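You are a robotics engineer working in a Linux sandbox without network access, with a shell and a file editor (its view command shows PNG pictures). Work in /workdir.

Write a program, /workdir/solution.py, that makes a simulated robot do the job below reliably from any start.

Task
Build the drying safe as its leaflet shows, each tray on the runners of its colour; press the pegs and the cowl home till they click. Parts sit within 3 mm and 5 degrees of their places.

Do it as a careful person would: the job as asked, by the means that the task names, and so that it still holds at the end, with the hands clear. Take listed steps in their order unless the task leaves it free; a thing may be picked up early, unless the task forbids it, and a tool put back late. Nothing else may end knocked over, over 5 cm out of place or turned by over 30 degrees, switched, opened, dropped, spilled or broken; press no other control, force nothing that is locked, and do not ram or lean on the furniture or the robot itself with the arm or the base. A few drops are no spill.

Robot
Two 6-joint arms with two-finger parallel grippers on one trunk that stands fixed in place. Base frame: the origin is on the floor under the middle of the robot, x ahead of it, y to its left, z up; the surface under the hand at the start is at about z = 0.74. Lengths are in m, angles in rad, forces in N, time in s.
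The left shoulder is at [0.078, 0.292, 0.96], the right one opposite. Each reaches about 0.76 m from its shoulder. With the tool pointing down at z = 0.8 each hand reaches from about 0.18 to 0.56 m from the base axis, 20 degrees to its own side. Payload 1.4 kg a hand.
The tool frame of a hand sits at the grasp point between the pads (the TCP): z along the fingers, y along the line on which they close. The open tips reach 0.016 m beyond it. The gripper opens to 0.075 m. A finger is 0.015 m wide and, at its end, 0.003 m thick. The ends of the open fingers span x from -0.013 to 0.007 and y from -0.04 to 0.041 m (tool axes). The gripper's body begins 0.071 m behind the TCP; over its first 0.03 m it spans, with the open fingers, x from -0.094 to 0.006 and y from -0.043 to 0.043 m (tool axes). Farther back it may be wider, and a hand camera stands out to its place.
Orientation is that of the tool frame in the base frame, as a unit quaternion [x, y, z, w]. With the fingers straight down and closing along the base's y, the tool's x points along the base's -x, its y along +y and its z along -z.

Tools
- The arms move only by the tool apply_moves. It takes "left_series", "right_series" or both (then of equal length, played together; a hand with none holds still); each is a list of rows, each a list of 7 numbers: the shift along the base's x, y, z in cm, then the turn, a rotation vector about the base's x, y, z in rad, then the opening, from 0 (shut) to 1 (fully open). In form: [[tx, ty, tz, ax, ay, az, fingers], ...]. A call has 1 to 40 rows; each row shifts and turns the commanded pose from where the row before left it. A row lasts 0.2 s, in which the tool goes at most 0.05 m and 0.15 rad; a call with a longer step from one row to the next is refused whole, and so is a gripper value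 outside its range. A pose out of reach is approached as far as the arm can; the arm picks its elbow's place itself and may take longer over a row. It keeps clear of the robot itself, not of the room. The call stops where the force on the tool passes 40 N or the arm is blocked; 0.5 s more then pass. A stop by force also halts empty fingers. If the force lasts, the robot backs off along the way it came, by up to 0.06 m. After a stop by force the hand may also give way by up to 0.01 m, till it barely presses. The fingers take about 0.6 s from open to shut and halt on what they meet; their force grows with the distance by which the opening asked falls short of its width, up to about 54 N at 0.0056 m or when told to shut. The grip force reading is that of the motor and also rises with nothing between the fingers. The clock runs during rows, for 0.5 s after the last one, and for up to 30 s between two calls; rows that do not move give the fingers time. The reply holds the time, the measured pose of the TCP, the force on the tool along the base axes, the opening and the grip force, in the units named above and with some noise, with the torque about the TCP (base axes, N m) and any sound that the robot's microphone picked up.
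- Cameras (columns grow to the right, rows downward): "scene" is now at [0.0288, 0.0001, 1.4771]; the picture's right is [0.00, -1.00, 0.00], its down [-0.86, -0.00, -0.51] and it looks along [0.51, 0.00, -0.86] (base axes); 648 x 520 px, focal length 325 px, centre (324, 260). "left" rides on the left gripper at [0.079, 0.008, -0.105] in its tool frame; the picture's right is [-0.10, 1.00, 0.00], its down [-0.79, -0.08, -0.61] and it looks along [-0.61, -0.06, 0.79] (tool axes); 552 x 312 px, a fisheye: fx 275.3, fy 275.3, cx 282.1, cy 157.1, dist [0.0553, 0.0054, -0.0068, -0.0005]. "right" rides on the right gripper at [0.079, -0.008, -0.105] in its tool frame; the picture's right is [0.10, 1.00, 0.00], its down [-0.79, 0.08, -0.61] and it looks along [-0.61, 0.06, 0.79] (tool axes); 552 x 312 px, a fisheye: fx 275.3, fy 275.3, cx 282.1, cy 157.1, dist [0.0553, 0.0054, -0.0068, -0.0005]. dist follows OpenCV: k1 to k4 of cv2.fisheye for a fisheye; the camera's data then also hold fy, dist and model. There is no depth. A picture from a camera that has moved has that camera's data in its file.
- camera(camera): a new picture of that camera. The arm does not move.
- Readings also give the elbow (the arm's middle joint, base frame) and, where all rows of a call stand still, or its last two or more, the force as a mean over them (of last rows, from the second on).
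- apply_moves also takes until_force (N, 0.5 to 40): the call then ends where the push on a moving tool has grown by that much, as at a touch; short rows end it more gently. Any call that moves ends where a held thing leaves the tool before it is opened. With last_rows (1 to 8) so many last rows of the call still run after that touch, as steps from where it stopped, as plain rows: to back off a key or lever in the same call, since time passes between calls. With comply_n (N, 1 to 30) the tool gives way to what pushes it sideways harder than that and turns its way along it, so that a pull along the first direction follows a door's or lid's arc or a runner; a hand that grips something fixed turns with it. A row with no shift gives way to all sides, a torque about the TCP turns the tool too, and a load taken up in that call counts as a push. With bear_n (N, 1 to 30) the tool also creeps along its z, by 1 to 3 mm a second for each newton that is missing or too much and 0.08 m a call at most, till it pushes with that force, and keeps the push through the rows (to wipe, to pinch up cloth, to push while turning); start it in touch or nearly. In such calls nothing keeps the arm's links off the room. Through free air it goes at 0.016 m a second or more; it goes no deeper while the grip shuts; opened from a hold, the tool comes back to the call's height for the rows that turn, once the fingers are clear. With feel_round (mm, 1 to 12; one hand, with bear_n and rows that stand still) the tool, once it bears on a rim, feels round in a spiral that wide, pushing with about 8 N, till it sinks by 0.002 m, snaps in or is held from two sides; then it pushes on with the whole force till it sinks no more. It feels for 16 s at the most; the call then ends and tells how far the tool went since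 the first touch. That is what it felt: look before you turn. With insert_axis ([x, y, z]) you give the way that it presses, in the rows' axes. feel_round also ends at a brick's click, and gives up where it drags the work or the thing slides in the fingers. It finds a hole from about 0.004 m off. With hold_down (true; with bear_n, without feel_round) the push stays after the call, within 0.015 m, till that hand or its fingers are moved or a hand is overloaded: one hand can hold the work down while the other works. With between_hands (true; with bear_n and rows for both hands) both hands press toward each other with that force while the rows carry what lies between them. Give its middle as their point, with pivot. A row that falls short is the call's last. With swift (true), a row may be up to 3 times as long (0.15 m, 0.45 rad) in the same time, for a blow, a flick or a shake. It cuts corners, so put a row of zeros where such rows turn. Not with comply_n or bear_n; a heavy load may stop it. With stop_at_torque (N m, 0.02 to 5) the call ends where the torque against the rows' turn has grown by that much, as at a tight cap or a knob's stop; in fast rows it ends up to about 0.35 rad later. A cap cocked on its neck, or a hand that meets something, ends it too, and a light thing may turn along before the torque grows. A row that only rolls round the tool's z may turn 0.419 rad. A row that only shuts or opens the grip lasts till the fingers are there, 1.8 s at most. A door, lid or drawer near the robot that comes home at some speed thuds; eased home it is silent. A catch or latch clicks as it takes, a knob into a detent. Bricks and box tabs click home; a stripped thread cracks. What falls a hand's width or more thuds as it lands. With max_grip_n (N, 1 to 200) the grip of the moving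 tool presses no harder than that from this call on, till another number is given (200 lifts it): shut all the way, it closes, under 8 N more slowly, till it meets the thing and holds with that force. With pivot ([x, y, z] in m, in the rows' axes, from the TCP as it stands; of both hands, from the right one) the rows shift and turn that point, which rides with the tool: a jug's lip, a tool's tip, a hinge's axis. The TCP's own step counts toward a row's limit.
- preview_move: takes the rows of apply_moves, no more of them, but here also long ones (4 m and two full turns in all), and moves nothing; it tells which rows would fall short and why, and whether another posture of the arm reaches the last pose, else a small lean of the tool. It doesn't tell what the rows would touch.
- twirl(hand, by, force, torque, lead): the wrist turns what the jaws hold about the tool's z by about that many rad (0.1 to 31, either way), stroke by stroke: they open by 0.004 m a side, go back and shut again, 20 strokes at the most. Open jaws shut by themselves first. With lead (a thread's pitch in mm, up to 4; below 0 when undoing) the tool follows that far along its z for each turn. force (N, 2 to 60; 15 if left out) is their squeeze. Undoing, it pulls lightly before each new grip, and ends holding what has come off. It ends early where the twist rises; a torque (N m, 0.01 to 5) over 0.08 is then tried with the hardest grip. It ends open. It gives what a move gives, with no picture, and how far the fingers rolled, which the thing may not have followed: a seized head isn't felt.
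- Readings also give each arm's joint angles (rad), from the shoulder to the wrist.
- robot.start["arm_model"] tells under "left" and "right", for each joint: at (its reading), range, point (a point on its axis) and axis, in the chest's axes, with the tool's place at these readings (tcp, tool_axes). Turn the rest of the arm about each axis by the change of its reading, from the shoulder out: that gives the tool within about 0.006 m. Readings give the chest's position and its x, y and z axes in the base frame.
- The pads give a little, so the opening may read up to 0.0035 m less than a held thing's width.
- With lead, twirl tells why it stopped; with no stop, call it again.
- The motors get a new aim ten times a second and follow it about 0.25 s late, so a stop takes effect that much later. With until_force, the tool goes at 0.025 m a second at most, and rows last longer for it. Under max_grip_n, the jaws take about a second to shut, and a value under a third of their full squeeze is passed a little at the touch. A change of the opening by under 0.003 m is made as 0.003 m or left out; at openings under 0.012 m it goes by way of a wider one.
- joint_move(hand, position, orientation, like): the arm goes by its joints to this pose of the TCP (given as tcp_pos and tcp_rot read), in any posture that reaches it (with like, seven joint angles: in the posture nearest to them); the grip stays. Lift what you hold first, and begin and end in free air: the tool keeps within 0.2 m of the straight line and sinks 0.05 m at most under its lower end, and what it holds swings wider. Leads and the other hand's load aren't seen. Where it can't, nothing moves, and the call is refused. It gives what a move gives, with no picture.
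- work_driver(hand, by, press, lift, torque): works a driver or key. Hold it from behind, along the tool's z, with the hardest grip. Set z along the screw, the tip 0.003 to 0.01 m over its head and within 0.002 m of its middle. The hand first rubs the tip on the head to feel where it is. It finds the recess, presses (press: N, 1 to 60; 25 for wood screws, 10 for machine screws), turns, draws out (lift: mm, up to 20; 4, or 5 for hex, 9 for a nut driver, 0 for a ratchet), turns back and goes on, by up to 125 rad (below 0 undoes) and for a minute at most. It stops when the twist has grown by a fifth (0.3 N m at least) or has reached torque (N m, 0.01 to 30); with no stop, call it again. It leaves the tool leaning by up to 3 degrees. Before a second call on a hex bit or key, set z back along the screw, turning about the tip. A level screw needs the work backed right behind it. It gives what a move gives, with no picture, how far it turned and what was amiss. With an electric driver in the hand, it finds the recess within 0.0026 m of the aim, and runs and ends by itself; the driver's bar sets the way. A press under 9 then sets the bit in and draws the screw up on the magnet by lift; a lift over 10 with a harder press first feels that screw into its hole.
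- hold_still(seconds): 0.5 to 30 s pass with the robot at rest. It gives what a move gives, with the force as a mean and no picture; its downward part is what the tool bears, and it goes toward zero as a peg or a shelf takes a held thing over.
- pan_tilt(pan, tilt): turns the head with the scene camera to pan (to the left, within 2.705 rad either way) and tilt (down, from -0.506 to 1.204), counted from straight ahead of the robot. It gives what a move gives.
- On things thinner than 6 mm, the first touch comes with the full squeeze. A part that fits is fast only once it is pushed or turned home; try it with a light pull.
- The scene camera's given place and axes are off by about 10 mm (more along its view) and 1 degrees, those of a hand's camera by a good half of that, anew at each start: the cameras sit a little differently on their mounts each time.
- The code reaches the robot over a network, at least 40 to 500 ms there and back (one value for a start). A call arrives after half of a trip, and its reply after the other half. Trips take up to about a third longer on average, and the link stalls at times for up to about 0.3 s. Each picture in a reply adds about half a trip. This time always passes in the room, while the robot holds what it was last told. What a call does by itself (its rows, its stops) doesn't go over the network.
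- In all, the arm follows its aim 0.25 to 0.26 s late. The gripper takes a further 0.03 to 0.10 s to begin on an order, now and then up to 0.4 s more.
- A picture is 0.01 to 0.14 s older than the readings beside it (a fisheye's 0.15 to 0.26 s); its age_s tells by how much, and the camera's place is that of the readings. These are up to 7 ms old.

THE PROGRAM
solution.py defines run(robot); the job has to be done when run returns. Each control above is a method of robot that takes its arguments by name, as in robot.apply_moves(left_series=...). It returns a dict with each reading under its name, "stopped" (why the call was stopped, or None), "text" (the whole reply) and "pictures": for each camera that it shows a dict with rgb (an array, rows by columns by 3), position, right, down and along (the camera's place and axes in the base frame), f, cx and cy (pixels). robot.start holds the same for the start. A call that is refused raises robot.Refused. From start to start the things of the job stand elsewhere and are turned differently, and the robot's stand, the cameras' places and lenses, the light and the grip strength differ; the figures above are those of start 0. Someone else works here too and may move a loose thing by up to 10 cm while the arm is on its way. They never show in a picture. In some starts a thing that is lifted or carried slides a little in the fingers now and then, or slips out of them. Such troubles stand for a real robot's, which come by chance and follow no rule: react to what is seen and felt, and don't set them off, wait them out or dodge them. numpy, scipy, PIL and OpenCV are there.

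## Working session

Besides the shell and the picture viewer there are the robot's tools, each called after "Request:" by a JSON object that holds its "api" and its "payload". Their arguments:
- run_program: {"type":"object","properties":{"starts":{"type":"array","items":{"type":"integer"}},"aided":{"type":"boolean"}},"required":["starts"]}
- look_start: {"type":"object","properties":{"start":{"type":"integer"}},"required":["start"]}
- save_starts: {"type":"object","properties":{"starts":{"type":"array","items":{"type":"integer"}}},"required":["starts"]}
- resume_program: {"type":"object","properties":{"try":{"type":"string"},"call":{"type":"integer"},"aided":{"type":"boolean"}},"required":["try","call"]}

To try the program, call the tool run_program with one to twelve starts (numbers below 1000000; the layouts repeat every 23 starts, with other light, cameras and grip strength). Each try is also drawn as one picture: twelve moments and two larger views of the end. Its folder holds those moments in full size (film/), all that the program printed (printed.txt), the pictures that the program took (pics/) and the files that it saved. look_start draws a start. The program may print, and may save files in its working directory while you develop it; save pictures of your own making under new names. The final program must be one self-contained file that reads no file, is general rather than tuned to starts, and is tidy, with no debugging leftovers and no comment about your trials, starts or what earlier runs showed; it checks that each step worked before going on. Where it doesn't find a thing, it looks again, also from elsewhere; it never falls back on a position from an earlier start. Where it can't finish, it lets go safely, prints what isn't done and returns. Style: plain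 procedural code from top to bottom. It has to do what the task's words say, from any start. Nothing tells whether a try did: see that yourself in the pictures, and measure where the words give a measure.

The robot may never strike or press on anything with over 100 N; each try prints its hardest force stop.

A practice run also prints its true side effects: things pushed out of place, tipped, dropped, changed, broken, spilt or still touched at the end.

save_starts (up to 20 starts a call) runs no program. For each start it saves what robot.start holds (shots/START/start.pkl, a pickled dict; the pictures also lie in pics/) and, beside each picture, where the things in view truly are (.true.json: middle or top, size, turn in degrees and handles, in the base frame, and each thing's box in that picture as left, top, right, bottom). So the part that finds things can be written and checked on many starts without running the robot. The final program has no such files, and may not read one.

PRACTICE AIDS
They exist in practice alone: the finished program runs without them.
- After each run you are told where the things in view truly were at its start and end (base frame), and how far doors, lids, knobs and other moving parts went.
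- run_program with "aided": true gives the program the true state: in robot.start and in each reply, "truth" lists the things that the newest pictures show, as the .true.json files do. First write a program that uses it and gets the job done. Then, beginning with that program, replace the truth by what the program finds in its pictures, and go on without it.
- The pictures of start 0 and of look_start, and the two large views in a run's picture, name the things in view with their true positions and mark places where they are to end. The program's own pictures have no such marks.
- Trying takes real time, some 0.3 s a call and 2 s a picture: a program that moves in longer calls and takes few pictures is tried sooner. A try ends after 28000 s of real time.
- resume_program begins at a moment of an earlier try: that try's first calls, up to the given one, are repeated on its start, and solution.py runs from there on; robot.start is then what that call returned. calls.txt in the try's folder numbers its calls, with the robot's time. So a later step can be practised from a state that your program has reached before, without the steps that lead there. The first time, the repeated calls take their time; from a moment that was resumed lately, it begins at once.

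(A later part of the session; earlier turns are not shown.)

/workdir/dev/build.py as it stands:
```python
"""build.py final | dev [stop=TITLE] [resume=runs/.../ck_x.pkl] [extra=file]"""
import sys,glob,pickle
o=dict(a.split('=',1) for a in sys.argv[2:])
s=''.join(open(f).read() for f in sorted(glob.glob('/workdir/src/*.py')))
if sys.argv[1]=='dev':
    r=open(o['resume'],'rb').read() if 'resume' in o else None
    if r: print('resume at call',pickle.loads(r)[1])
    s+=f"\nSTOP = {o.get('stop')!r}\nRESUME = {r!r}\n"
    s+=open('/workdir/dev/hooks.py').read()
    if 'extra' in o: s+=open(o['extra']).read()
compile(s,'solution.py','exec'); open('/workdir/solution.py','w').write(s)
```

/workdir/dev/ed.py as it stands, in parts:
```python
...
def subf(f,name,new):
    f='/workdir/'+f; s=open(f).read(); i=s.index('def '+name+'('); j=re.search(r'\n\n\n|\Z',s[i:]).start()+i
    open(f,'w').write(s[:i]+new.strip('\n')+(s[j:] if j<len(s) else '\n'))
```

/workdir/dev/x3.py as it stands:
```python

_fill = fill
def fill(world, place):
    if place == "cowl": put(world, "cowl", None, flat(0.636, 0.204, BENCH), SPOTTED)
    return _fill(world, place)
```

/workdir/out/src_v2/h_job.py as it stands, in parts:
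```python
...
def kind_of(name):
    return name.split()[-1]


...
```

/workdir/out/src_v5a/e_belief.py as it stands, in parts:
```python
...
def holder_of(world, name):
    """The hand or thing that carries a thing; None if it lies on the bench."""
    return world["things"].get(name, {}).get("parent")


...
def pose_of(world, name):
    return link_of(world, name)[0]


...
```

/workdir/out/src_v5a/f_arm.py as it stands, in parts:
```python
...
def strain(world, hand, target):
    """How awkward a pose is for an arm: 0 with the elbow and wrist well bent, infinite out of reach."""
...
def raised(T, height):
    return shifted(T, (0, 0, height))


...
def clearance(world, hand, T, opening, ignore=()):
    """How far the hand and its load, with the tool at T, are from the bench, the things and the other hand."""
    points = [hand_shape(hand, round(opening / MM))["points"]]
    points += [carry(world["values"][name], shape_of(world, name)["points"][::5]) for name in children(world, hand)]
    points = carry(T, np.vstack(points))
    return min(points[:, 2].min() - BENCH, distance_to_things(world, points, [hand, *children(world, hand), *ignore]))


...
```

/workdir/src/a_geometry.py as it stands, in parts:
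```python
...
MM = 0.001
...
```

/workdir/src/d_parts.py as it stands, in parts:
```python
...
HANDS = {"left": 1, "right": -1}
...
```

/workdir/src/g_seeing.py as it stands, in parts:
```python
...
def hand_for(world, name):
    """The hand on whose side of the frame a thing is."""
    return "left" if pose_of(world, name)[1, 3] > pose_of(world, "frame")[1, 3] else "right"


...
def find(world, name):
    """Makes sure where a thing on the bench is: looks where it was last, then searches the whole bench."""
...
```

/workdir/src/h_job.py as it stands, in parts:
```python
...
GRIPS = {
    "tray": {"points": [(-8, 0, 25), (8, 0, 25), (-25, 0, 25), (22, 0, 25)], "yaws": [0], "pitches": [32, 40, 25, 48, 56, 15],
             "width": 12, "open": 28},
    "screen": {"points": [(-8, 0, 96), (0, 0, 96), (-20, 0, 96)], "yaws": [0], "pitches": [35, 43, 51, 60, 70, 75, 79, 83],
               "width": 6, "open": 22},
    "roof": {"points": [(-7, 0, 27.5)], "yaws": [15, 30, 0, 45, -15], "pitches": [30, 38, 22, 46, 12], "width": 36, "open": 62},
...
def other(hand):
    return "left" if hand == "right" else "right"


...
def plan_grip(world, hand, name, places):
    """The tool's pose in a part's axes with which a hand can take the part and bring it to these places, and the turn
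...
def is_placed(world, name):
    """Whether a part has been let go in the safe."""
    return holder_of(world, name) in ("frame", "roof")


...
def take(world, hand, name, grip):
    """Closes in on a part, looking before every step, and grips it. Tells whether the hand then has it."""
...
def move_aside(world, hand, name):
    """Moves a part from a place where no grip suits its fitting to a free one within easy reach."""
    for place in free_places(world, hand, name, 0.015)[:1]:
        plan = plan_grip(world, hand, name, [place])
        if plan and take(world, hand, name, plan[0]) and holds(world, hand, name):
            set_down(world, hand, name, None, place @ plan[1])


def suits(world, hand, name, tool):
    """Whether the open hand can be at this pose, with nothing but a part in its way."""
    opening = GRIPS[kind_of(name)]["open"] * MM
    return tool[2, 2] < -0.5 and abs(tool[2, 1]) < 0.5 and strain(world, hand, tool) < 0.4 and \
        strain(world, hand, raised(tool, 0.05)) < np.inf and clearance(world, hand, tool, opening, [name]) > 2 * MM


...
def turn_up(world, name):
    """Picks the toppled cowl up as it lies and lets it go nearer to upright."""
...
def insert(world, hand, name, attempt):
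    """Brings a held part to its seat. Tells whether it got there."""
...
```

```bash
cd /workdir; export OMP_NUM_THREADS=1; python - <<'E'
import sys; sys.path.insert(0,'dev')
from ed import *
subf('src/h_job.py','suits','''def suits(world, hand, name, tool):
    """Whether the open hand can be at this pose, fingers level and body clear of the bench, with nothing but a part in its way."""
    opening = GRIPS[kind_of(name)]["open"] * MM
    return tool[2, 2] < -0.5 and tool[2, 0] < 0.43 and abs(tool[2, 1]) < 0.2 and strain(world, hand, tool) < 0.4 and \\
        strain(world, hand, raised(tool, 0.05)) < np.inf and clearance(world, hand, tool, opening, [name]) > 2 * MM
''')
E
grep -n "def suits" -A8 src/h_job.py
python dev/build.py dev resume=runs/031_start56/ck_end.pkl extra=dev/x3.py; cat dev/faults.py; cat dev/x1.py
```

```text
180:def suits(world, hand, name, tool):
181-    """Whether the open hand can be at this pose, fingers level and body clear of the bench, with nothing but a part in its way."""
182-    opening = GRIPS[kind_of(name)]["open"] * MM
183-    return tool[2, 2] < -0.5 and tool[2, 0] < 0.43 and abs(tool[2, 1]) < 0.2 and strain(world, hand, tool) < 0.4 and \
184-        strain(world, hand, raised(tool, 0.05)) < np.inf and clearance(world, hand, tool, opening, [name]) > 2 * MM
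185-
186-
187-def plan_turn(world, hand, name):
188-    """A grip on the brim of the toppled cowl, and a pose on the bench as near to upright as that grip can give it."""
resume at call 465

# ======== recovery tests: the hand lets go on purpose ========
def _drop(world, hand, name):
    L("FAULT drop", name, pose_of(world, name)[:3, 3] * 1e3)
    set_grip(world, hand, GRIPS[kind_of(name)]["open"] * MM); send(world, hand, [world["arms"][hand]["aim"]] * 3)
    world["arms"][hand]["opening"] = 0.0
def _over(what, dx, dy, dz):
    def f(world, hand, name):
        P = pose_of(world, what)[:3, 3] + np.array([dx, dy, dz]) * MM
        travel(world, hand, flat(*P, yaw_of(pose_of(world, name))) @ inv(world["values"][name]))
    return f
def _entry(x):
    def f(world, hand, name):
        seat = world["errands"][name]["seat"]; entry = seat @ TRAY_ENTRY
        travel(world, hand, tool_for(world, name, shifted(entry, (-0.02, 0, 0.004)))); observe(world, name, [hand]); align(world, hand, name, entry, [hand])
        if x: advance(world, hand, name, shifted(entry, (x * MM, 0, 0)), 0.006)
    return f
def _hover(world, hand, name):
    travel(world, hand, tool_for(world, name, raised(world["errands"][name]["seat"], DEPTHS[kind_of(name)] + HOVER)))
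def _here(dz, dx=0, dy=0):
    def f(world, hand, name): travel(world, hand, shifted(pose_of(world, hand), np.array([dx, dy, dz]) * MM))
    return f
_insert = insert
def insert(world, hand, name, attempt):
    if DEV["step"] in FAULTS:
        world["clicked"] = False
        FAULTS.pop(DEV["step"])(world, hand, name); _drop(world, hand, name); return False
    return _insert(world, hand, name, attempt)

# ======== recovery tests: the hand lets go on purpose ========
def _drop(world, hand, name):
    L("FAULT drop", name, pose_of(world, name)[:3, 3] * 1e3)
    set_grip(world, hand, GRIPS[kind_of(name)]["open"] * MM); send(world, hand, [world["arms"][hand]["aim"]] * 3)
    world["arms"][hand]["opening"] = 0.0
def _over(what, dx, dy, dz):
    def f(world, hand, name):
        P = pose_of(world, what)[:3, 3] + np.array([dx, dy, dz]) * MM
        travel(world, hand, flat(*P, yaw_of(pose_of(world, name))) @ inv(world["values"][name]))
    return f
def _entry(x):
    def f(world, hand, name):
        seat = world["errands"][name]["seat"]; entry = seat @ TRAY_ENTRY
        travel(world, hand, tool_for(world, name, shifted(entry, (-0.02, 0, 0.004)))); observe(world, name, [hand]); align(world, hand, name, entry, [hand])
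        if x: advance(world, hand, name, shifted(entry, (x * MM, 0, 0)), 0.006)
    return f
def _hover(world, hand, name):
    travel(world, hand, tool_for(world, name, raised(world["errands"][name]["seat"], DEPTHS[kind_of(name)] + HOVER)))
def _here(dz, dx=0, dy=0):
    def f(world, hand, name): travel(world, hand, shifted(pose_of(world, hand), np.array([dx, dy, dz]) * MM))
    return f
_insert = insert
def insert(world, hand, name, attempt):
    if DEV["step"] in FAULTS:
        world["clicked"] = False
        FAULTS.pop(DEV["step"])(world, hand, name); _drop(world, hand, name); return False
    return _insert(world, hand, name, attempt)
FAULTS = {}
_SETS = {0.2994: {"back peg": _hover, "cowl": _hover},
         0.2804: {"cowl": _hover, "front peg": _hover},
         0.2495: {"cowl": _here(15, -30, 0), "roof": _here(20, 20, -40)},
         0.2518: {"cowl": _here(15, 10, 0), "front peg": _hover},
         0.2529: {"back peg": _here(0, 0, 0), "right screen": _here(0, 0, 0)}}
_set_up = set_up
def set_up(robot):
    x = robot.start["left_tcp_pos"][0]
    FAULTS.update(_SETS[min(_SETS, key=lambda k: abs(k - x))])
    return _set_up(robot)
```

Request:
{"api": "resume_program", "payload": {"try": "runs/031_start56", "call": 465}}

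```text
start 56: the program ran to its end; ended at 1053 s after 127 calls; force stops 0; side effects: none; picture: runs/034_start56/film.png
truly, at the start (base frame, m): mesh screen middle [0.542, -0.244, 0.799], turned 3.0 degrees; mesh screen middle [0.543, -0.28, 0.799], turned 3.0 degrees; mesh screen middle [0.545, -0.316, 0.799], turned 3.0 degrees; mesh screen middle [0.547, -0.352, 0.799], turned 3.0 degrees; root drying tray middle [0.519, 0.132, 0.751], turned -113.0 degrees; leaf drying tray middle [0.356, 0.305, 0.751], turned -77.0 degrees; flower drying tray middle [0.344, 0.022, 0.751], turned -97.0 degrees; safe roof middle [0.358, -0.239, 0.757], turned -89.0 degrees; roof peg middle [0.502, 0.307, 0.76], turned -116.0 degrees; roof peg middle [0.481, 0.264, 0.76], turned -116.0 degrees; vent cowl middle [0.644, 0.213, 0.755], turned -114.0 degrees; hopper lid middle [0.412, 0.515, 0.749], turned -90.0 degrees; mill crank middle [0.347, 0.613, 0.753], turned -82.0 degrees; ring burr middle [0.462, 0.595, 0.748], turned -90.0 degrees; spacer ring middle [0.512, 0.505, 0.744], turned -90.0 degrees; peg block middle [0.491, 0.285, 0.751], turned -116.0 degrees
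truly, at the end (base frame, m): mesh screen middle [0.526, -0.116, 0.803], turned 0.0 degrees; mesh screen middle [0.462, -0.05, 0.803], turned 90.0 degrees; root drying tray middle [0.528, -0.05, 0.775], turned -90.0 degrees; leaf drying tray middle [0.528, -0.051, 0.805], turned -90.0 degrees; flower drying tray middle [0.528, -0.05, 0.835], turned -90.0 degrees; safe roof middle [0.527, -0.05, 0.871], turned -90.0 degrees; roof peg middle [0.46, -0.118, 0.86], turned -144.0 degrees; roof peg middle [0.595, 0.017, 0.86], turned -126.0 degrees; vent cowl middle [0.527, -0.05, 0.893], turned -30.0 degrees; hopper lid middle [0.412, 0.515, 0.749], turned -90.0 degrees; peg block middle [0.491, 0.284, 0.751], turned -116.0 degrees; screen stand middle [0.544, -0.298, 0.758], turned -87.0 degrees; spacer ring middle [0.512, 0.505, 0.744], turned -90.0 degrees; mill crank middle [0.347, 0.613, 0.753], turned -82.0 degrees; ring burr middle [0.462, 0.595, 0.748], turned -90.0 degrees; burr spindle middle [0.572, 0.585, 0.794], turned -90.0 degrees
Not done: []
```

```bash
cd /workdir; grep "plan_turn\|=take\|TEXT\|plan \|push\|END" runs/034_start56/log.txt | cut -c1-220
```

```text
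[469|796]    plan_turn left axis [0.37, -0.26, -0.89] at [589.5 254.1 767.3] ('tool z', [0.56, -0.38, -0.73], 'to', array([435.9, 174.9, 768.8]), 'tilt', 139)
[482|820]    =take True
[499|850]    plan_turn left axis [-0.39, -0.39, -0.83] at [429.6 172.3 766.5] ('tool z', [0.43, 0.58, -0.69], 'to', array([438.7, 177.3, 757.9]), 'tilt', 75)
[505|868]    =take False
[507|873]    plan_turn left axis [-0.32, -0.38, -0.87] at [431.7 173.9 767. ] ('tool z', [0.41, 0.53, -0.74], 'to', array([438.9, 177.5, 758.7]), 'tilt', 83)
[517|893]    =take True
[526|914]    plan_turn left axis [-0.76, -0.64, 0.11] at [438.5 176.2 759.5] ('tool z', [0.5, 0.56, -0.66], 'to', array([431.7, 171.4, 743.5]), 'tilt', 11)
[538|940]    =take True
[552|967]  plan left cowl (array([-6.,  0., 25.]), 'pitch', 42, 'yaw', 0)
[565|989]  =take True
[585|1023]  push True 12 F [-3.2  2.8  0.1] tcp [520.3 -43.2 904.9] pitch 42.5 op40.4
[586|1028]  push True 16 F [-1.4  1.6 -1. ] tcp [520.2 -43.  905.3] pitch 42.5 op40.4
[587|1033]  push True 20 F [ 3.9 -3.5  0.4] tcp [520.3 -42.2 905.8] pitch 42.8 op40.4
[588|1038]  push True 24 F [-1.8  0.2 -0.7] tcp [520.3 -41.4 905.2] pitch 42.5 op40.4
[589|1044]  TEXT ['heard: snap']
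[589|1044]  push True 27 F [ 1.2 -1.9  1.1] tcp [519.8 -42.3 903.6] pitch 42.6 op40.4
[592|1053]  END 12 real 304s cpu 61s
```

View /workdir/runs/034_start56/film.png

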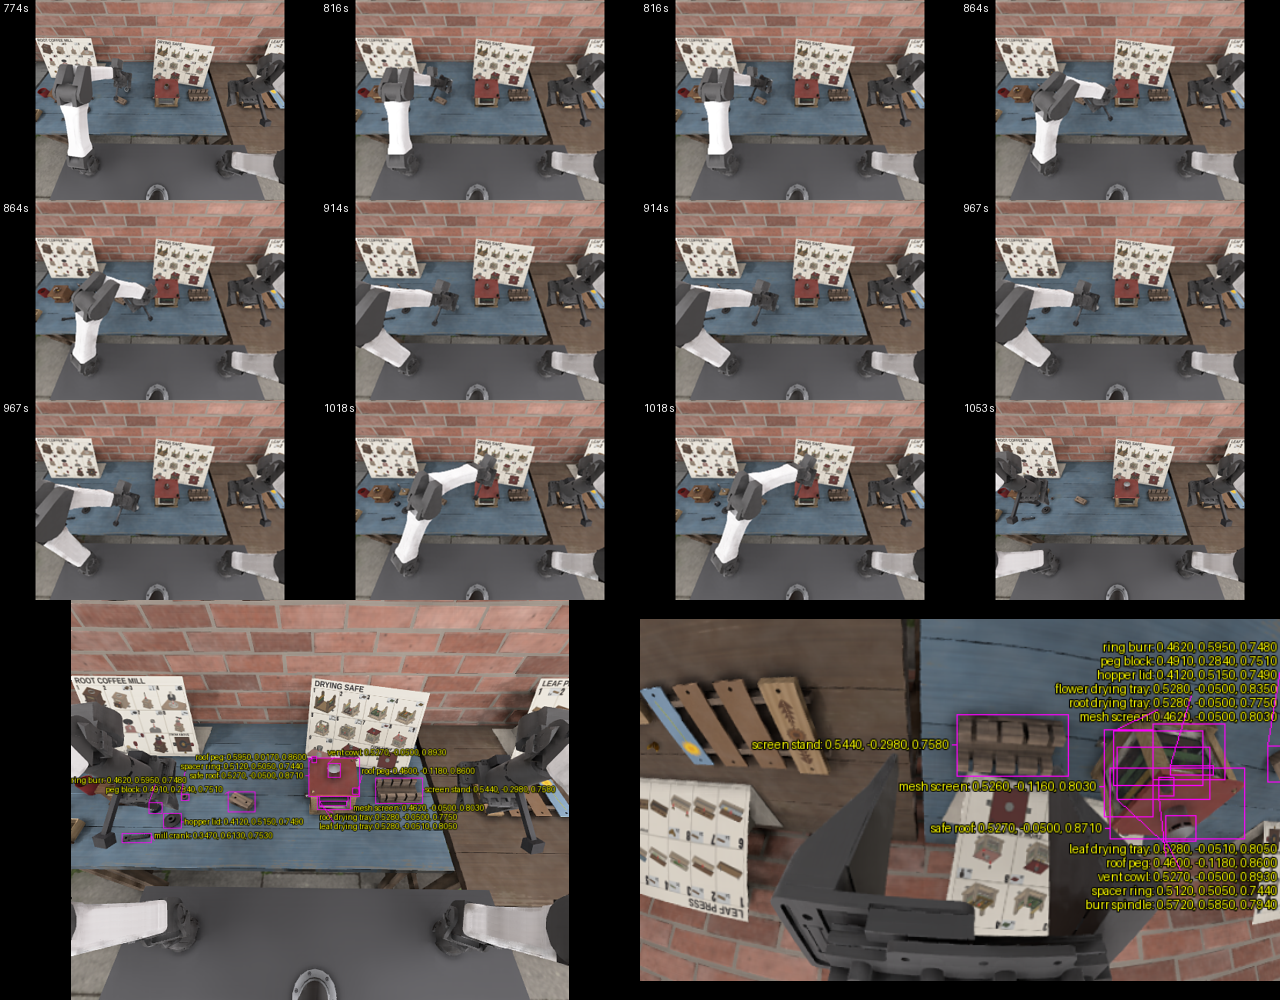

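```bash
cd /workdir; export OMP_NUM_THREADS=1; python - <<'E'
import sys; sys.path.insert(0,'dev')
from ed import *
subf('src/h_job.py','pick','''def take_to_fit(world, name, entry):
    """Takes a part in a grip with which it can be brought by way of its entry to its seat; if neither hand has such a
    grip, moves the part to a better place."""
    errand, near = world["errands"][name], hand_for(world, name)
    site, seat = pose_of(world, errand["site"]), errand["seat"]
    for hand in (near, other(near)):
        plan = plan_grip(world, hand, name, [site @ seat, site @ raised(seat, 0.02), site @ seat @ entry])
        if plan:
            if take(world, hand, name, plan[0]):
                errand["seat"] = seat @ plan[1]
            return
    if holder_of(world, name) is None:
        move_aside(world, near, name)


def pick(world, name, entry):
    """Finds a part and picks it up, looking for it anew after each try that leaves the hands empty."""
    for _ in range(8):
        if not is_placed(world, name) and not find(world, holder_of(world, name) or name):
            return False
        if name == "cowl" and pose_of(world, name)[2, 2] < 0.7:
            turn_up(world, name)
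        else:
            take_to_fit(world, name, entry)
        if holder_of(world, name) in HANDS:
            return True
    return False
''')
E
sed -n 178,245p src/h_job.py; cp -r src out/src_v6a; python dev/build.py dev
```

```text
def suits(world, hand, name, tool):
    """Whether the open hand can be at this pose, fingers level and body clear of the bench, with nothing but a part in its way."""
    opening = GRIPS[kind_of(name)]["open"] * MM
    return tool[2, 2] < -0.5 and tool[2, 0] < 0.43 and abs(tool[2, 1]) < 0.2 and strain(world, hand, tool) < 0.4 and \
        strain(world, hand, raised(tool, 0.05)) < np.inf and clearance(world, hand, tool, opening, [name]) > 2 * MM


def plan_turn(world, hand, name):
    """A grip on the brim of the toppled cowl, and a pose on the bench as near to upright as that grip can give it."""
    places = free_places(world, hand, name, 0.045)[:40:5]
    for lean in sorted(range(-180, 180, 8), key=lambda lean: abs(lean - 15)):
        for spin in range(0, 360, 10):
            grip = flat(0, 0, COWL_BRIM * MM, spin * DEG) @ tool_pose((0, 0, 0), 0, lean) @ pose((-2 * MM, 0, -11 * MM))
            if suits(world, hand, name, pose_of(world, name) @ grip):
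                for place, yaw in itertools.product(places, (0, -40, 40, -80, 80)):
                    rotation = (tool_pose((0, 0, 0), yaw, np.clip(lean, -25, 56)) @ inv(grip))[:3, :3]
                    turned = grounded(world, name, place @ pose(rotation=rotation))
                    if suits(world, hand, name, turned @ grip):
                        return grip, turned
                break
    return None


def turn_up(world, name):
    """Picks the toppled cowl up as it lies and lets it go nearer to upright."""
    near = hand_for(world, name)
    for hand in (near, other(near)):
        plan = plan_turn(world, hand, name)
        if plan:
            if take(world, hand, name, plan[0]) and holds(world, hand, name):
                set_down(world, hand, name, None, plan[1])
                world["fallen"].add(name)
            return


def take_to_fit(world, name, entry):
    """Takes a part in a grip with which it can be brought by way of its entry to its seat; if neither hand has such a
    grip, moves the part to a better place."""
    errand, near = world["errands"][name], hand_for(world, name)
    site, seat = pose_of(world, errand["site"]), errand["seat"]
    for hand in (near, other(near)):
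        plan = plan_grip(world, hand, name, [site @ seat, site @ raised(seat, 0.02), site @ seat @ entry])
        if plan:
            if take(world, hand, name, plan[0]):
                errand["seat"] = seat @ plan[1]
            return
    if holder_of(world, name) is None:
        move_aside(world, near, name)


def pick(world, name, entry):
    """Finds a part and picks it up, looking for it anew after each try that leaves the hands empty."""
    for _ in range(8):
        if not is_placed(world, name) and not find(world, holder_of(world, name) or name):
            return False
        if name == "cowl" and pose_of(world, name)[2, 2] < 0.7:
            turn_up(world, name)
        else:
            take_to_fit(world, name, entry)
        if holder_of(world, name) in HANDS:
            return True
    return False


def lose(world, hand, name):
    """Notes where a part that has slipped out will have fallen: back into its holder, into the safe or onto the bench."""
```

Request:
{"api": "run_program", "payload": {"starts": [61,62,63,64,65,66,67,68,69,70,71,72]}}

```text
start 61: the program ran to its end; ended at 857 s after 464 calls; force stops 0; side effects: none; picture: runs/035_start61/film.png
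truly, at the start (base frame, m): mesh screen middle [0.536, -0.253, 0.799], turned 9.0 degrees; mesh screen middle [0.542, -0.288, 0.799], turned 9.0 degrees; mesh screen middle [0.548, -0.324, 0.799], turned 9.0 degrees; mesh screen middle [0.553, -0.36, 0.799], turned 9.0 degrees; root drying tray middle [0.554, 0.14, 0.751], turned -102.0 degrees; leaf drying tray middle [0.374, 0.336, 0.751], turned -68.0 degrees; flower drying tray middle [0.38, 0.151, 0.751], turned -81.0 degrees; safe roof middle [0.365, -0.308, 0.757], turned -90.0 degrees; roof peg middle [0.497, 0.298, 0.76], turned -65.0 degrees; roof peg middle [0.517, 0.255, 0.76], turned -65.0 degrees; vent cowl middle [0.633, 0.26, 0.755], turned -110.0 degrees; peg block middle [0.507, 0.277, 0.751], turned -65.0 degrees; screen stand middle [0.545, -0.306, 0.758], turned -81.0 degrees; top board middle [0.537, -0.62, 0.76], turned 0.0 degrees; hopper lid middle [0.412, 0.515, 0.749], turned -90.0 degrees; corrugated card middle [0.537, -0.706, 0.756], turned 0.0 degrees
truly, at the end (base frame, m): mesh screen middle [0.527, -0.116, 0.804], turned 0.0 degrees; mesh screen middle [0.461, -0.05, 0.803], turned 90.0 degrees; root drying tray middle [0.528, -0.051, 0.775], turned -90.0 degrees; leaf drying tray middle [0.528, -0.051, 0.805], turned -90.0 degrees; flower drying tray middle [0.528, -0.05, 0.835], turned -90.0 degrees; safe roof middle [0.527, -0.05, 0.871], turned -90.0 degrees; roof peg middle [0.595, 0.017, 0.86], turned -91.0 degrees; roof peg middle [0.459, -0.118, 0.86], turned -88.0 degrees; vent cowl middle [0.527, -0.05, 0.893], turned -149.0 degrees; hopper lid middle [0.412, 0.515, 0.749], turned -90.0 degrees; peg block middle [0.507, 0.277, 0.751], turned -66.0 degrees; screen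 stand middle [0.545, -0.306, 0.758], turned -81.0 degrees; spacer ring middle [0.512, 0.505, 0.744], turned -90.0 degrees; mill crank middle [0.347, 0.613, 0.753], turned -82.0 degrees; ring burr middle [0.462, 0.595, 0.748], turned -90.0 degrees; burr spindle middle [0.572, 0.585, 0.794], turned -90.0 degrees
Not done: []

start 62: the program ran to its end; ended at 756 s after 466 calls; force stops 0; side effects: none; picture: runs/035_start62/film.png
truly, at the start (base frame, m): mesh screen middle [0.58, -0.257, 0.799], turned -3.0 degrees; mesh screen middle [0.578, -0.293, 0.799], turned -3.0 degrees; mesh screen middle [0.576, -0.329, 0.799], turned -3.0 degrees; mesh screen middle [0.574, -0.365, 0.799], turned -3.0 degrees; root drying tray middle [0.518, 0.154, 0.751], turned -87.0 degrees; leaf drying tray middle [0.358, 0.327, 0.751], turned -106.0 degrees; flower drying tray middle [0.338, 0.065, 0.751], turned -98.0 degrees; safe roof middle [0.401, -0.27, 0.757], turned -90.0 degrees; roof peg middle [0.466, 0.313, 0.76], turned -86.0 degrees; roof peg middle [0.47, 0.266, 0.76], turned -86.0 degrees; vent cowl middle [0.569, 0.296, 0.755], turned -111.0 degrees; hopper lid middle [0.412, 0.515, 0.749], turned -90.0 degrees; mill crank middle [0.347, 0.613, 0.753], turned -82.0 degrees; ring burr middle [0.462, 0.595, 0.748], turned -90.0 degrees; spacer ring middle [0.512, 0.505, 0.744], turned -90.0 degrees; peg block middle [0.468, 0.289, 0.751], turned -86.0 degrees
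truly, at the end (base frame, m): mesh screen middle [0.527, -0.116, 0.803], turned 0.0 degrees; mesh screen middle [0.461, -0.05, 0.803], turned 90.0 degrees; root drying tray middle [0.528, -0.05, 0.775], turned -90.0 degrees; leaf drying tray middle [0.528, -0.05, 0.805], turned -90.0 degrees; flower drying tray middle [0.528, -0.05, 0.835], turned -90.0 degrees; safe roof middle [0.526, -0.05, 0.871], turned -90.0 degrees; roof peg middle [0.459, -0.118, 0.861], turned -113.0 degrees; roof peg middle [0.595, 0.017, 0.86], turned -96.0 degrees; vent cowl middle [0.526, -0.05, 0.893], turned -131.0 degrees; hopper lid middle [0.412, 0.515, 0.749], turned -90.0 degrees; peg block middle [0.469, 0.29, 0.751], turned -85.0 degrees; spacer ring middle [0.512, 0.505, 0.744], turned -90.0 degrees; mill crank middle [0.347, 0.613, 0.753], turned -82.0 degrees; screen stand middle [0.577, -0.311, 0.758], turned -93.0 degrees; ring burr middle [0.462, 0.595, 0.748], turned -90.0 degrees; burr spindle middle [0.572, 0.585, 0.794], turned -90.0 degrees
Not done: []

start 63: the program ran to its end; ended at 785 s after 471 calls; force stops 0; side effects: none; picture: runs/035_start63/film.png
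truly, at the start (base frame, m): mesh screen middle [0.532, -0.238, 0.799], turned 1.0 degrees; mesh screen middle [0.532, -0.274, 0.799], turned 1.0 degrees; mesh screen middle [0.533, -0.31, 0.799], turned 1.0 degrees; mesh screen middle [0.534, -0.346, 0.799], turned 1.0 degrees; root drying tray middle [0.519, 0.15, 0.751], turned -106.0 degrees; leaf drying tray middle [0.365, 0.299, 0.751], turned -102.0 degrees; flower drying tray middle [0.357, 0.026, 0.751], turned -106.0 degrees; safe roof middle [0.359, -0.199, 0.757], turned -82.0 degrees; roof peg middle [0.489, 0.345, 0.76], turned -74.0 degrees; roof peg middle [0.503, 0.299, 0.76], turned -74.0 degrees; vent cowl middle [0.64, 0.248, 0.755], turned -72.0 degrees; hopper lid middle [0.412, 0.515, 0.749], turned -90.0 degrees; mill crank middle [0.347, 0.613, 0.753], turned -82.0 degrees; ring burr middle [0.462, 0.595, 0.748], turned -90.0 degrees; spacer ring middle [0.512, 0.505, 0.744], turned -90.0 degrees; peg block middle [0.496, 0.322, 0.751], turned -74.0 degrees
truly, at the end (base frame, m): mesh screen middle [0.526, -0.116, 0.803], turned 0.0 degrees; mesh screen middle [0.461, -0.051, 0.804], turned 90.0 degrees; root drying tray middle [0.528, -0.05, 0.775], turned -90.0 degrees; leaf drying tray middle [0.528, -0.05, 0.805], turned -90.0 degrees; flower drying tray middle [0.528, -0.05, 0.835], turned -90.0 degrees; safe roof middle [0.526, -0.05, 0.871], turned -90.0 degrees; roof peg middle [0.594, 0.017, 0.86], turned -92.0 degrees; roof peg middle [0.459, -0.118, 0.86], turned -103.0 degrees; vent cowl middle [0.526, -0.05, 0.893], turned -108.0 degrees; hopper lid middle [0.412, 0.515, 0.749], turned -90.0 degrees; peg block middle [0.496, 0.322, 0.751], turned -74.0 degrees; screen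 stand middle [0.533, -0.292, 0.758], turned -89.0 degrees; spacer ring middle [0.512, 0.505, 0.744], turned -90.0 degrees; mill crank middle [0.347, 0.613, 0.753], turned -82.0 degrees; ring burr middle [0.462, 0.595, 0.748], turned -90.0 degrees; burr spindle middle [0.572, 0.585, 0.794], turned -90.0 degrees
Not done: []

start 64: the program ran to its end; ended at 849 s after 474 calls; force stops 0; side effects: none; picture: runs/035_start64/film.png
truly, at the start (base frame, m): mesh screen middle [0.53, -0.265, 0.799], turned 36.0 degrees; mesh screen middle [0.551, -0.294, 0.799], turned 36.0 degrees; mesh screen middle [0.572, -0.323, 0.799], turned 36.0 degrees; mesh screen middle [0.593, -0.352, 0.799], turned 36.0 degrees; root drying tray middle [0.517, 0.142, 0.751], turned -92.0 degrees; leaf drying tray middle [0.351, 0.31, 0.751], turned -114.0 degrees; flower drying tray middle [0.327, 0.107, 0.751], turned -93.0 degrees; safe roof middle [0.362, -0.286, 0.757], turned -103.0 degrees; roof peg middle [0.488, 0.288, 0.76], turned -111.0 degrees; roof peg middle [0.471, 0.243, 0.76], turned -111.0 degrees; vent cowl middle [0.572, 0.287, 0.755], turned -69.0 degrees; hopper lid middle [0.412, 0.515, 0.749], turned -90.0 degrees; mill crank middle [0.347, 0.613, 0.753], turned -82.0 degrees; ring burr middle [0.462, 0.595, 0.748], turned -90.0 degrees; spacer ring middle [0.512, 0.505, 0.744], turned -90.0 degrees; peg block middle [0.479, 0.266, 0.751], turned -111.0 degrees
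truly, at the end (base frame, m): mesh screen middle [0.528, -0.116, 0.803], turned 0.0 degrees; mesh screen middle [0.461, -0.05, 0.804], turned 90.0 degrees; root drying tray middle [0.528, -0.05, 0.775], turned -90.0 degrees; leaf drying tray middle [0.527, -0.051, 0.805], turned -90.0 degrees; flower drying tray middle [0.528, -0.049, 0.835], turned -90.0 degrees; safe roof middle [0.528, -0.051, 0.871], turned -90.0 degrees; roof peg middle [0.46, -0.118, 0.86], turned -136.0 degrees; roof peg middle [0.595, 0.017, 0.86], turned -120.0 degrees; vent cowl middle [0.528, -0.051, 0.893], turned -93.0 degrees; hopper lid middle [0.412, 0.515, 0.749], turned -90.0 degrees; peg block middle [0.479, 0.266, 0.751], turned -110.0 degrees; screen stand middle [0.562, -0.308, 0.758], turned -54.0 degrees; spacer ring middle [0.512, 0.505, 0.744], turned -90.0 degrees; mill crank middle [0.347, 0.613, 0.753], turned -82.0 degrees; ring burr middle [0.462, 0.595, 0.748], turned -90.0 degrees; burr spindle middle [0.572, 0.585, 0.794], turned -90.0 degrees
Not done: []

start 65: the program ran to its end; ended at 745 s after 456 calls; force stops 0; side effects: none; picture: runs/035_start65/film.png
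truly, at the start (base frame, m): mesh screen middle [0.575, -0.211, 0.799], turned -14.0 degrees; mesh screen middle [0.566, -0.246, 0.799], turned -14.0 degrees; mesh screen middle [0.558, -0.281, 0.799], turned -14.0 degrees; mesh screen middle [0.549, -0.316, 0.799], turned -14.0 degrees; root drying tray middle [0.518, 0.144, 0.751], turned -69.0 degrees; leaf drying tray middle [0.352, 0.295, 0.751], turned -96.0 degrees; flower drying tray middle [0.362, 0.143, 0.751], turned -86.0 degrees; safe roof middle [0.357, -0.269, 0.757], turned -83.0 degrees; roof peg middle [0.462, 0.306, 0.76], turned -68.0 degrees; roof peg middle [0.481, 0.261, 0.76], turned -68.0 degrees; vent cowl middle [0.586, 0.295, 0.755], turned -61.0 degrees; hopper lid middle [0.412, 0.515, 0.749], turned -90.0 degrees; mill crank middle [0.346, 0.613, 0.753], turned -82.0 degrees; ring burr middle [0.462, 0.595, 0.748], turned -90.0 degrees; spacer ring middle [0.512, 0.505, 0.744], turned -90.0 degrees; peg block middle [0.472, 0.284, 0.751], turned -68.0 degrees
truly, at the end (base frame, m): mesh screen middle [0.527, -0.116, 0.803], turned 0.0 degrees; mesh screen middle [0.461, -0.05, 0.803], turned 90.0 degrees; root drying tray middle [0.528, -0.049, 0.775], turned -90.0 degrees; leaf drying tray middle [0.528, -0.05, 0.805], turned -90.0 degrees; flower drying tray middle [0.528, -0.051, 0.835], turned -90.0 degrees; safe roof middle [0.527, -0.049, 0.871], turned -90.0 degrees; roof peg middle [0.595, 0.018, 0.861], turned -91.0 degrees; roof peg middle [0.459, -0.117, 0.86], turned -92.0 degrees; vent cowl middle [0.527, -0.049, 0.893], turned -102.0 degrees; hopper lid middle [0.412, 0.515, 0.749], turned -90.0 degrees; peg block middle [0.472, 0.284, 0.751], turned -67.0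 degrees; mill crank middle [0.346, 0.613, 0.753], turned -82.0 degrees; spacer ring middle [0.512, 0.505, 0.744], turned -90.0 degrees; ring burr middle [0.462, 0.595, 0.748], turned -90.0 degrees; screen stand middle [0.562, -0.264, 0.758], turned -103.0 degrees; burr spindle middle [0.572, 0.585, 0.794], turned -90.0 degrees
Not done: []

start 66: the program ran to its end; ended at 757 s after 452 calls; force stops 0; side effects: none; picture: runs/035_start66/film.png
truly, at the start (base frame, m): mesh screen middle [0.577, -0.248, 0.799], turned -23.0 degrees; mesh screen middle [0.563, -0.281, 0.799], turned -23.0 degrees; mesh screen middle [0.548, -0.314, 0.799], turned -23.0 degrees; mesh screen middle [0.534, -0.348, 0.799], turned -23.0 degrees; root drying tray middle [0.54, 0.151, 0.751], turned -95.0 degrees; leaf drying tray middle [0.371, 0.313, 0.751], turned -80.0 degrees; flower drying tray middle [0.361, 0.056, 0.751], turned -98.0 degrees; safe roof middle [0.356, -0.233, 0.757], turned -95.0 degrees; roof peg middle [0.503, 0.31, 0.76], turned -88.0 degrees; roof peg middle [0.505, 0.262, 0.76], turned -88.0 degrees; vent cowl middle [0.601, 0.252, 0.755], turned -89.0 degrees; hopper lid middle [0.412, 0.515, 0.749], turned -90.0 degrees; mill crank middle [0.347, 0.613, 0.753], turned -82.0 degrees; ring burr middle [0.462, 0.595, 0.748], turned -90.0 degrees; spacer ring middle [0.512, 0.505, 0.744], turned -90.0 degrees; peg block middle [0.504, 0.286, 0.751], turned -88.0 degrees
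truly, at the end (base frame, m): mesh screen middle [0.527, -0.116, 0.803], turned 0.0 degrees; mesh screen middle [0.461, -0.05, 0.803], turned 90.0 degrees; root drying tray middle [0.528, -0.051, 0.775], turned -90.0 degrees; leaf drying tray middle [0.528, -0.05, 0.805], turned -90.0 degrees; flower drying tray middle [0.528, -0.05, 0.835], turned -90.0 degrees; safe roof middle [0.527, -0.049, 0.871], turned -90.0 degrees; roof peg middle [0.595, 0.017, 0.86], turned -105.0 degrees; roof peg middle [0.46, -0.118, 0.86], turned -107.0 degrees; vent cowl middle [0.527, -0.049, 0.893], turned -105.0 degrees; hopper lid middle [0.412, 0.515, 0.749], turned -90.0 degrees; peg block middle [0.504, 0.286, 0.751], turned -88.0 degrees; spacer ring middle [0.512, 0.505, 0.744], turned -90.0 degrees; mill crank middle [0.347, 0.613, 0.753], turned -82.0 degrees; screen stand middle [0.555, -0.298, 0.758], turned -113.0 degrees; ring burr middle [0.462, 0.595, 0.748], turned -90.0 degrees; burr spindle middle [0.572, 0.585, 0.794], turned -90.0 degrees
Not done: []

start 67: the program ran to its end; ended at 239 s after 143 calls; force stops 0; side effects: none; picture: runs/035_start67/film.png
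truly, at the start (base frame, m): mesh screen middle [0.546, -0.262, 0.799], turned 11.0 degrees; mesh screen middle [0.553, -0.297, 0.799], turned 11.0 degrees; mesh screen middle [0.56, -0.332, 0.799], turned 11.0 degrees; mesh screen middle [0.567, -0.367, 0.799], turned 11.0 degrees; root drying tray middle [0.513, 0.129, 0.751], turned -75.0 degrees; leaf drying tray middle [0.377, 0.277, 0.751], turned -90.0 degrees; flower drying tray middle [0.351, 0.123, 0.751], turned -78.0 degrees; safe roof middle [0.356, -0.254, 0.757], turned -95.0 degrees; roof peg middle [0.52, 0.326, 0.76], turned -99.0 degrees; roof peg middle [0.512, 0.279, 0.76], turned -99.0 degrees; vent cowl middle [0.622, 0.215, 0.755], turned -97.0 degrees; hopper lid middle [0.412, 0.515, 0.749], turned -90.0 degrees; mill crank middle [0.346, 0.613, 0.753], turned -82.0 degrees; ring burr middle [0.462, 0.595, 0.748], turned -90.0 degrees; spacer ring middle [0.512, 0.505, 0.744], turned -90.0 degrees; peg block middle [0.516, 0.302, 0.751], turned -99.0 degrees
truly, at the end (base frame, m): mesh screen middle [0.546, -0.262, 0.799], turned 11.0 degrees; mesh screen middle [0.553, -0.297, 0.799], turned 11.0 degrees; mesh screen middle [0.56, -0.332, 0.799], turned 11.0 degrees; mesh screen middle [0.567, -0.367, 0.799], turned 11.0 degrees; root drying tray middle [0.362, -0.047, 0.751], turned -89.0 degrees; leaf drying tray middle [0.377, 0.277, 0.751], turned -90.0 degrees; flower drying tray middle [0.351, 0.123, 0.751], turned -78.0 degrees; safe roof middle [0.356, -0.254, 0.757], turned -95.0 degrees; roof peg middle [0.52, 0.326, 0.76], turned -99.0 degrees; roof peg middle [0.512, 0.279, 0.76], turned -99.0 degrees; vent cowl middle [0.622, 0.215, 0.755], turned -97.0 degrees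; hopper lid middle [0.412, 0.515, 0.749], turned -90.0 degrees; peg block middle [0.516, 0.302, 0.751], turned -99.0 degrees; spacer ring middle [0.512, 0.505, 0.744], turned -90.0 degrees; mill crank middle [0.346, 0.613, 0.753], turned -82.0 degrees; screen stand middle [0.556, -0.315, 0.758], turned -79.0 degrees
Not done: ['root tray', 'leaf tray', 'flower tray', 'left screen', 'right screen', 'back screen', 'front screen', 'roof', 'back peg', 'front peg', 'cowl']

start 68: the program ran to its end; ended at 797 s after 451 calls; force stops 0; side effects: none; picture: runs/035_start68/film.png
truly, at the start (base frame, m): mesh screen middle [0.55, -0.256, 0.799], turned -6.0 degrees; mesh screen middle [0.547, -0.292, 0.799], turned -6.0 degrees; mesh screen middle [0.543, -0.327, 0.799], turned -6.0 degrees; mesh screen middle [0.539, -0.363, 0.799], turned -6.0 degrees; root drying tray middle [0.511, 0.142, 0.751], turned -89.0 degrees; leaf drying tray middle [0.332, 0.263, 0.751], turned -85.0 degrees; flower drying tray middle [0.344, 0.09, 0.751], turned -80.0 degrees; safe roof middle [0.362, -0.247, 0.757], turned -88.0 degrees; roof peg middle [0.478, 0.34, 0.76], turned -98.0 degrees; roof peg middle [0.472, 0.292, 0.76], turned -98.0 degrees; vent cowl middle [0.572, 0.298, 0.755], turned -94.0 degrees; hopper lid middle [0.412, 0.515, 0.749], turned -90.0 degrees; mill crank middle [0.347, 0.613, 0.753], turned -82.0 degrees; ring burr middle [0.462, 0.595, 0.748], turned -90.0 degrees; spacer ring middle [0.512, 0.505, 0.744], turned -90.0 degrees; peg block middle [0.475, 0.316, 0.751], turned -98.0 degrees
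truly, at the end (base frame, m): mesh screen middle [0.526, -0.116, 0.803], turned 0.0 degrees; mesh screen middle [0.461, -0.051, 0.804], turned 90.0 degrees; root drying tray middle [0.528, -0.05, 0.775], turned -90.0 degrees; leaf drying tray middle [0.525, -0.05, 0.805], turned -91.0 degrees; flower drying tray middle [0.528, -0.051, 0.835], turned -90.0 degrees; safe roof middle [0.528, -0.051, 0.871], turned -90.0 degrees; roof peg middle [0.459, -0.118, 0.86], turned -130.0 degrees; roof peg middle [0.595, 0.017, 0.86], turned -114.0 degrees; vent cowl middle [0.528, -0.051, 0.893], turned -115.0 degrees; hopper lid middle [0.412, 0.515, 0.749], turned -90.0 degrees; peg block middle [0.475, 0.316, 0.751], turned -98.0 degrees; screen stand middle [0.545, -0.309, 0.758], turned -96.0 degrees; mill crank middle [0.347, 0.613, 0.753], turned -82.0 degrees; spacer ring middle [0.512, 0.505, 0.744], turned -90.0 degrees; ring burr middle [0.462, 0.595, 0.748], turned -90.0 degrees; burr spindle middle [0.572, 0.585, 0.794], turned -90.0 degrees
Not done: []

start 69: the program ran to its end; ended at 764 s after 477 calls; force stops 0; side effects: none; picture: runs/035_start69/film.png
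truly, at the start (base frame, m): mesh screen middle [0.538, -0.227, 0.799], turned 17.0 degrees; mesh screen middle [0.549, -0.261, 0.799], turned 17.0 degrees; mesh screen middle [0.56, -0.296, 0.799], turned 17.0 degrees; mesh screen middle [0.57, -0.33, 0.799], turned 17.0 degrees; root drying tray middle [0.577, 0.158, 0.751], turned -80.0 degrees; leaf drying tray middle [0.353, 0.312, 0.751], turned -113.0 degrees; flower drying tray middle [0.37, 0.026, 0.751], turned -120.0 degrees; safe roof middle [0.357, -0.304, 0.757], turned -91.0 degrees; roof peg middle [0.494, 0.338, 0.76], turned -111.0 degrees; roof peg middle [0.477, 0.294, 0.76], turned -111.0 degrees; vent cowl middle [0.648, 0.286, 0.755], turned -84.0 degrees; hopper lid middle [0.412, 0.515, 0.749], turned -90.0 degrees; mill crank middle [0.347, 0.613, 0.753], turned -82.0 degrees; ring burr middle [0.462, 0.595, 0.748], turned -90.0 degrees; spacer ring middle [0.512, 0.505, 0.744], turned -90.0 degrees; peg block middle [0.485, 0.316, 0.751], turned -111.0 degrees
truly, at the end (base frame, m): mesh screen middle [0.527, -0.117, 0.803], turned 0.0 degrees; mesh screen middle [0.461, -0.051, 0.803], turned 90.0 degrees; root drying tray middle [0.528, -0.05, 0.775], turned -90.0 degrees; leaf drying tray middle [0.528, -0.051, 0.805], turned -90.0 degrees; flower drying tray middle [0.528, -0.049, 0.835], turned -90.0 degrees; safe roof middle [0.528, -0.05, 0.871], turned -90.0 degrees; roof peg middle [0.459, -0.118, 0.86], turned -142.0 degrees; roof peg middle [0.595, 0.017, 0.86], turned -126.0 degrees; vent cowl middle [0.528, -0.05, 0.893], turned -126.0 degrees; peg block middle [0.486, 0.316, 0.751], turned -111.0 degrees; hopper lid middle [0.412, 0.515, 0.749], turned -90.0 degrees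; spacer ring middle [0.512, 0.505, 0.744], turned -90.0 degrees; mill crank middle [0.347, 0.613, 0.753], turned -82.0 degrees; screen stand middle [0.554, -0.278, 0.758], turned -73.0 degrees; ring burr middle [0.462, 0.595, 0.748], turned -90.0 degrees; burr spindle middle [0.572, 0.585, 0.794], turned -90.0 degrees
Not done: []

start 70: the program ran to its end; ended at 805 s after 493 calls; force stops 0; side effects: none; picture: runs/035_start70/film.png
truly, at the start (base frame, m): mesh screen middle [0.538, -0.241, 0.799], turned 1.0 degrees; mesh screen middle [0.539, -0.277, 0.799], turned 1.0 degrees; mesh screen middle [0.539, -0.313, 0.799], turned 1.0 degrees; mesh screen middle [0.54, -0.349, 0.799], turned 1.0 degrees; root drying tray middle [0.639, 0.161, 0.751], turned -96.0 degrees; leaf drying tray middle [0.349, 0.318, 0.751], turned -115.0 degrees; flower drying tray middle [0.38, 0.163, 0.751], turned -78.0 degrees; safe roof middle [0.359, -0.252, 0.757], turned -91.0 degrees; roof peg middle [0.478, 0.344, 0.76], turned -79.0 degrees; roof peg middle [0.487, 0.297, 0.76], turned -79.0 degrees; vent cowl middle [0.673, 0.28, 0.755], turned -82.0 degrees; hopper lid middle [0.412, 0.515, 0.749], turned -90.0 degrees; mill crank middle [0.347, 0.613, 0.753], turned -82.0 degrees; ring burr middle [0.462, 0.595, 0.748], turned -90.0 degrees; spacer ring middle [0.512, 0.505, 0.744], turned -90.0 degrees; peg block middle [0.483, 0.321, 0.751], turned -79.0 degrees
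truly, at the end (base frame, m): mesh screen middle [0.527, -0.116, 0.804], turned 0.0 degrees; mesh screen middle [0.461, -0.05, 0.803], turned 90.0 degrees; root drying tray middle [0.528, -0.05, 0.775], turned -90.0 degrees; leaf drying tray middle [0.528, -0.049, 0.805], turned -90.0 degrees; flower drying tray middle [0.528, -0.05, 0.835], turned -90.0 degrees; safe roof middle [0.527, -0.05, 0.871], turned -90.0 degrees; roof peg middle [0.595, 0.017, 0.86], turned -100.0 degrees; roof peg middle [0.46, -0.118, 0.86], turned -105.0 degrees; vent cowl middle [0.527, -0.05, 0.893], turned -102.0 degrees; hopper lid middle [0.412, 0.515, 0.749], turned -90.0 degrees; peg block middle [0.483, 0.32, 0.751], turned -79.0 degrees; screen stand middle [0.539, -0.296, 0.758], turned -89.0 degrees; spacer ring middle [0.512, 0.505, 0.744], turned -90.0 degrees; mill crank middle [0.347, 0.613, 0.753], turned -82.0 degrees; ring burr middle [0.462, 0.595, 0.748], turned -90.0 degrees; burr spindle middle [0.572, 0.585, 0.794], turned -90.0 degrees
Not done: []

start 71: the program ran to its end; ended at 737 s after 441 calls; force stops 0; side effects: none; picture: runs/035_start71/film.png
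truly, at the start (base frame, m): mesh screen middle [0.53, -0.216, 0.799], turned 16.0 degrees; mesh screen middle [0.54, -0.251, 0.799], turned 16.0 degrees; mesh screen middle [0.55, -0.285, 0.799], turned 16.0 degrees; mesh screen middle [0.56, -0.32, 0.799], turned 16.0 degrees; root drying tray middle [0.518, 0.147, 0.751], turned -93.0 degrees; leaf drying tray middle [0.326, 0.3, 0.751], turned -94.0 degrees; flower drying tray middle [0.349, 0.096, 0.751], turned -97.0 degrees; safe roof middle [0.377, -0.258, 0.757], turned -90.0 degrees; roof peg middle [0.495, 0.352, 0.76], turned -122.0 degrees; roof peg middle [0.47, 0.311, 0.76], turned -122.0 degrees; vent cowl middle [0.689, 0.18, 0.755], turned -64.0 degrees; peg block middle [0.482, 0.331, 0.751], turned -122.0 degrees; top board middle [0.537, -0.62, 0.76], turned 0.0 degrees; screen stand middle [0.545, -0.268, 0.758], turned -74.0 degrees; corrugated card middle [0.537, -0.706, 0.756], turned 0.0 degrees
truly, at the end (base frame, m): mesh screen middle [0.526, -0.116, 0.803], turned 0.0 degrees; mesh screen middle [0.461, -0.05, 0.803], turned 90.0 degrees; root drying tray middle [0.528, -0.051, 0.775], turned -90.0 degrees; leaf drying tray middle [0.528, -0.049, 0.805], turned -90.0 degrees; flower drying tray middle [0.528, -0.051, 0.835], turned -90.0 degrees; safe roof middle [0.528, -0.05, 0.871], turned -90.0 degrees; roof peg middle [0.46, -0.118, 0.86], turned -160.0 degrees; roof peg middle [0.594, 0.017, 0.86], turned -141.0 degrees; vent cowl middle [0.528, -0.05, 0.893], turned -75.0 degrees; peg block middle [0.484, 0.332, 0.751], turned -123.0 degrees; hopper lid middle [0.412, 0.515, 0.749], turned -90.0 degrees; spacer ring middle [0.512, 0.505, 0.744], turned -90.0 degrees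; screen stand middle [0.545, -0.268, 0.758], turned -74.0 degrees; mill crank middle [0.347, 0.613, 0.753], turned -82.0 degrees; ring burr middle [0.462, 0.595, 0.748], turned -90.0 degrees; burr spindle middle [0.572, 0.585, 0.794], turned -90.0 degrees
Not done: []

start 72: the program ran to its end; ended at 825 s after 455 calls; force stops 0; side effects: none; picture: runs/035_start72/film.png
truly, at the start (base frame, m): mesh screen middle [0.561, -0.213, 0.799], turned -8.0 degrees; mesh screen middle [0.555, -0.249, 0.799], turned -8.0 degrees; mesh screen middle [0.55, -0.284, 0.799], turned -8.0 degrees; mesh screen middle [0.545, -0.32, 0.799], turned -8.0 degrees; root drying tray middle [0.551, 0.146, 0.751], turned -115.0 degrees; leaf drying tray middle [0.346, 0.312, 0.751], turned -96.0 degrees; flower drying tray middle [0.336, 0.067, 0.751], turned -84.0 degrees; safe roof middle [0.37, -0.238, 0.757], turned -96.0 degrees; roof peg middle [0.465, 0.326, 0.76], turned -89.0 degrees; roof peg middle [0.466, 0.278, 0.76], turned -89.0 degrees; vent cowl middle [0.695, 0.27, 0.755], turned -71.0 degrees; hopper lid middle [0.412, 0.515, 0.749], turned -90.0 degrees; mill crank middle [0.347, 0.613, 0.753], turned -82.0 degrees; ring burr middle [0.462, 0.595, 0.748], turned -90.0 degrees; spacer ring middle [0.512, 0.505, 0.744], turned -90.0 degrees; peg block middle [0.465, 0.302, 0.751], turned -89.0 degrees
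truly, at the end (base frame, m): mesh screen middle [0.527, -0.117, 0.803], turned 0.0 degrees; mesh screen middle [0.461, -0.051, 0.803], turned 90.0 degrees; root drying tray middle [0.528, -0.05, 0.775], turned -90.0 degrees; leaf drying tray middle [0.528, -0.05, 0.805], turned -90.0 degrees; flower drying tray middle [0.528, -0.051, 0.835], turned -90.0 degrees; safe roof middle [0.527, -0.05, 0.871], turned -90.0 degrees; roof peg middle [0.595, 0.017, 0.86], turned -112.0 degrees; roof peg middle [0.459, -0.118, 0.86], turned -112.0 degrees; vent cowl middle [0.527, -0.05, 0.893], turned -94.0 degrees; peg block middle [0.466, 0.302, 0.751], turned -88.0 degrees; hopper lid middle [0.412, 0.515, 0.749], turned -90.0 degrees; spacer ring middle [0.512, 0.505, 0.744], turned -90.0 degrees; mill crank middle [0.347, 0.613, 0.753], turned -82.0 degrees; screen stand middle [0.553, -0.266, 0.758], turned -98.0 degrees; ring burr middle [0.462, 0.595, 0.748], turned -90.0 degrees; burr spindle middle [0.572, 0.585, 0.794], turned -90.0 degrees
Not done: []
```

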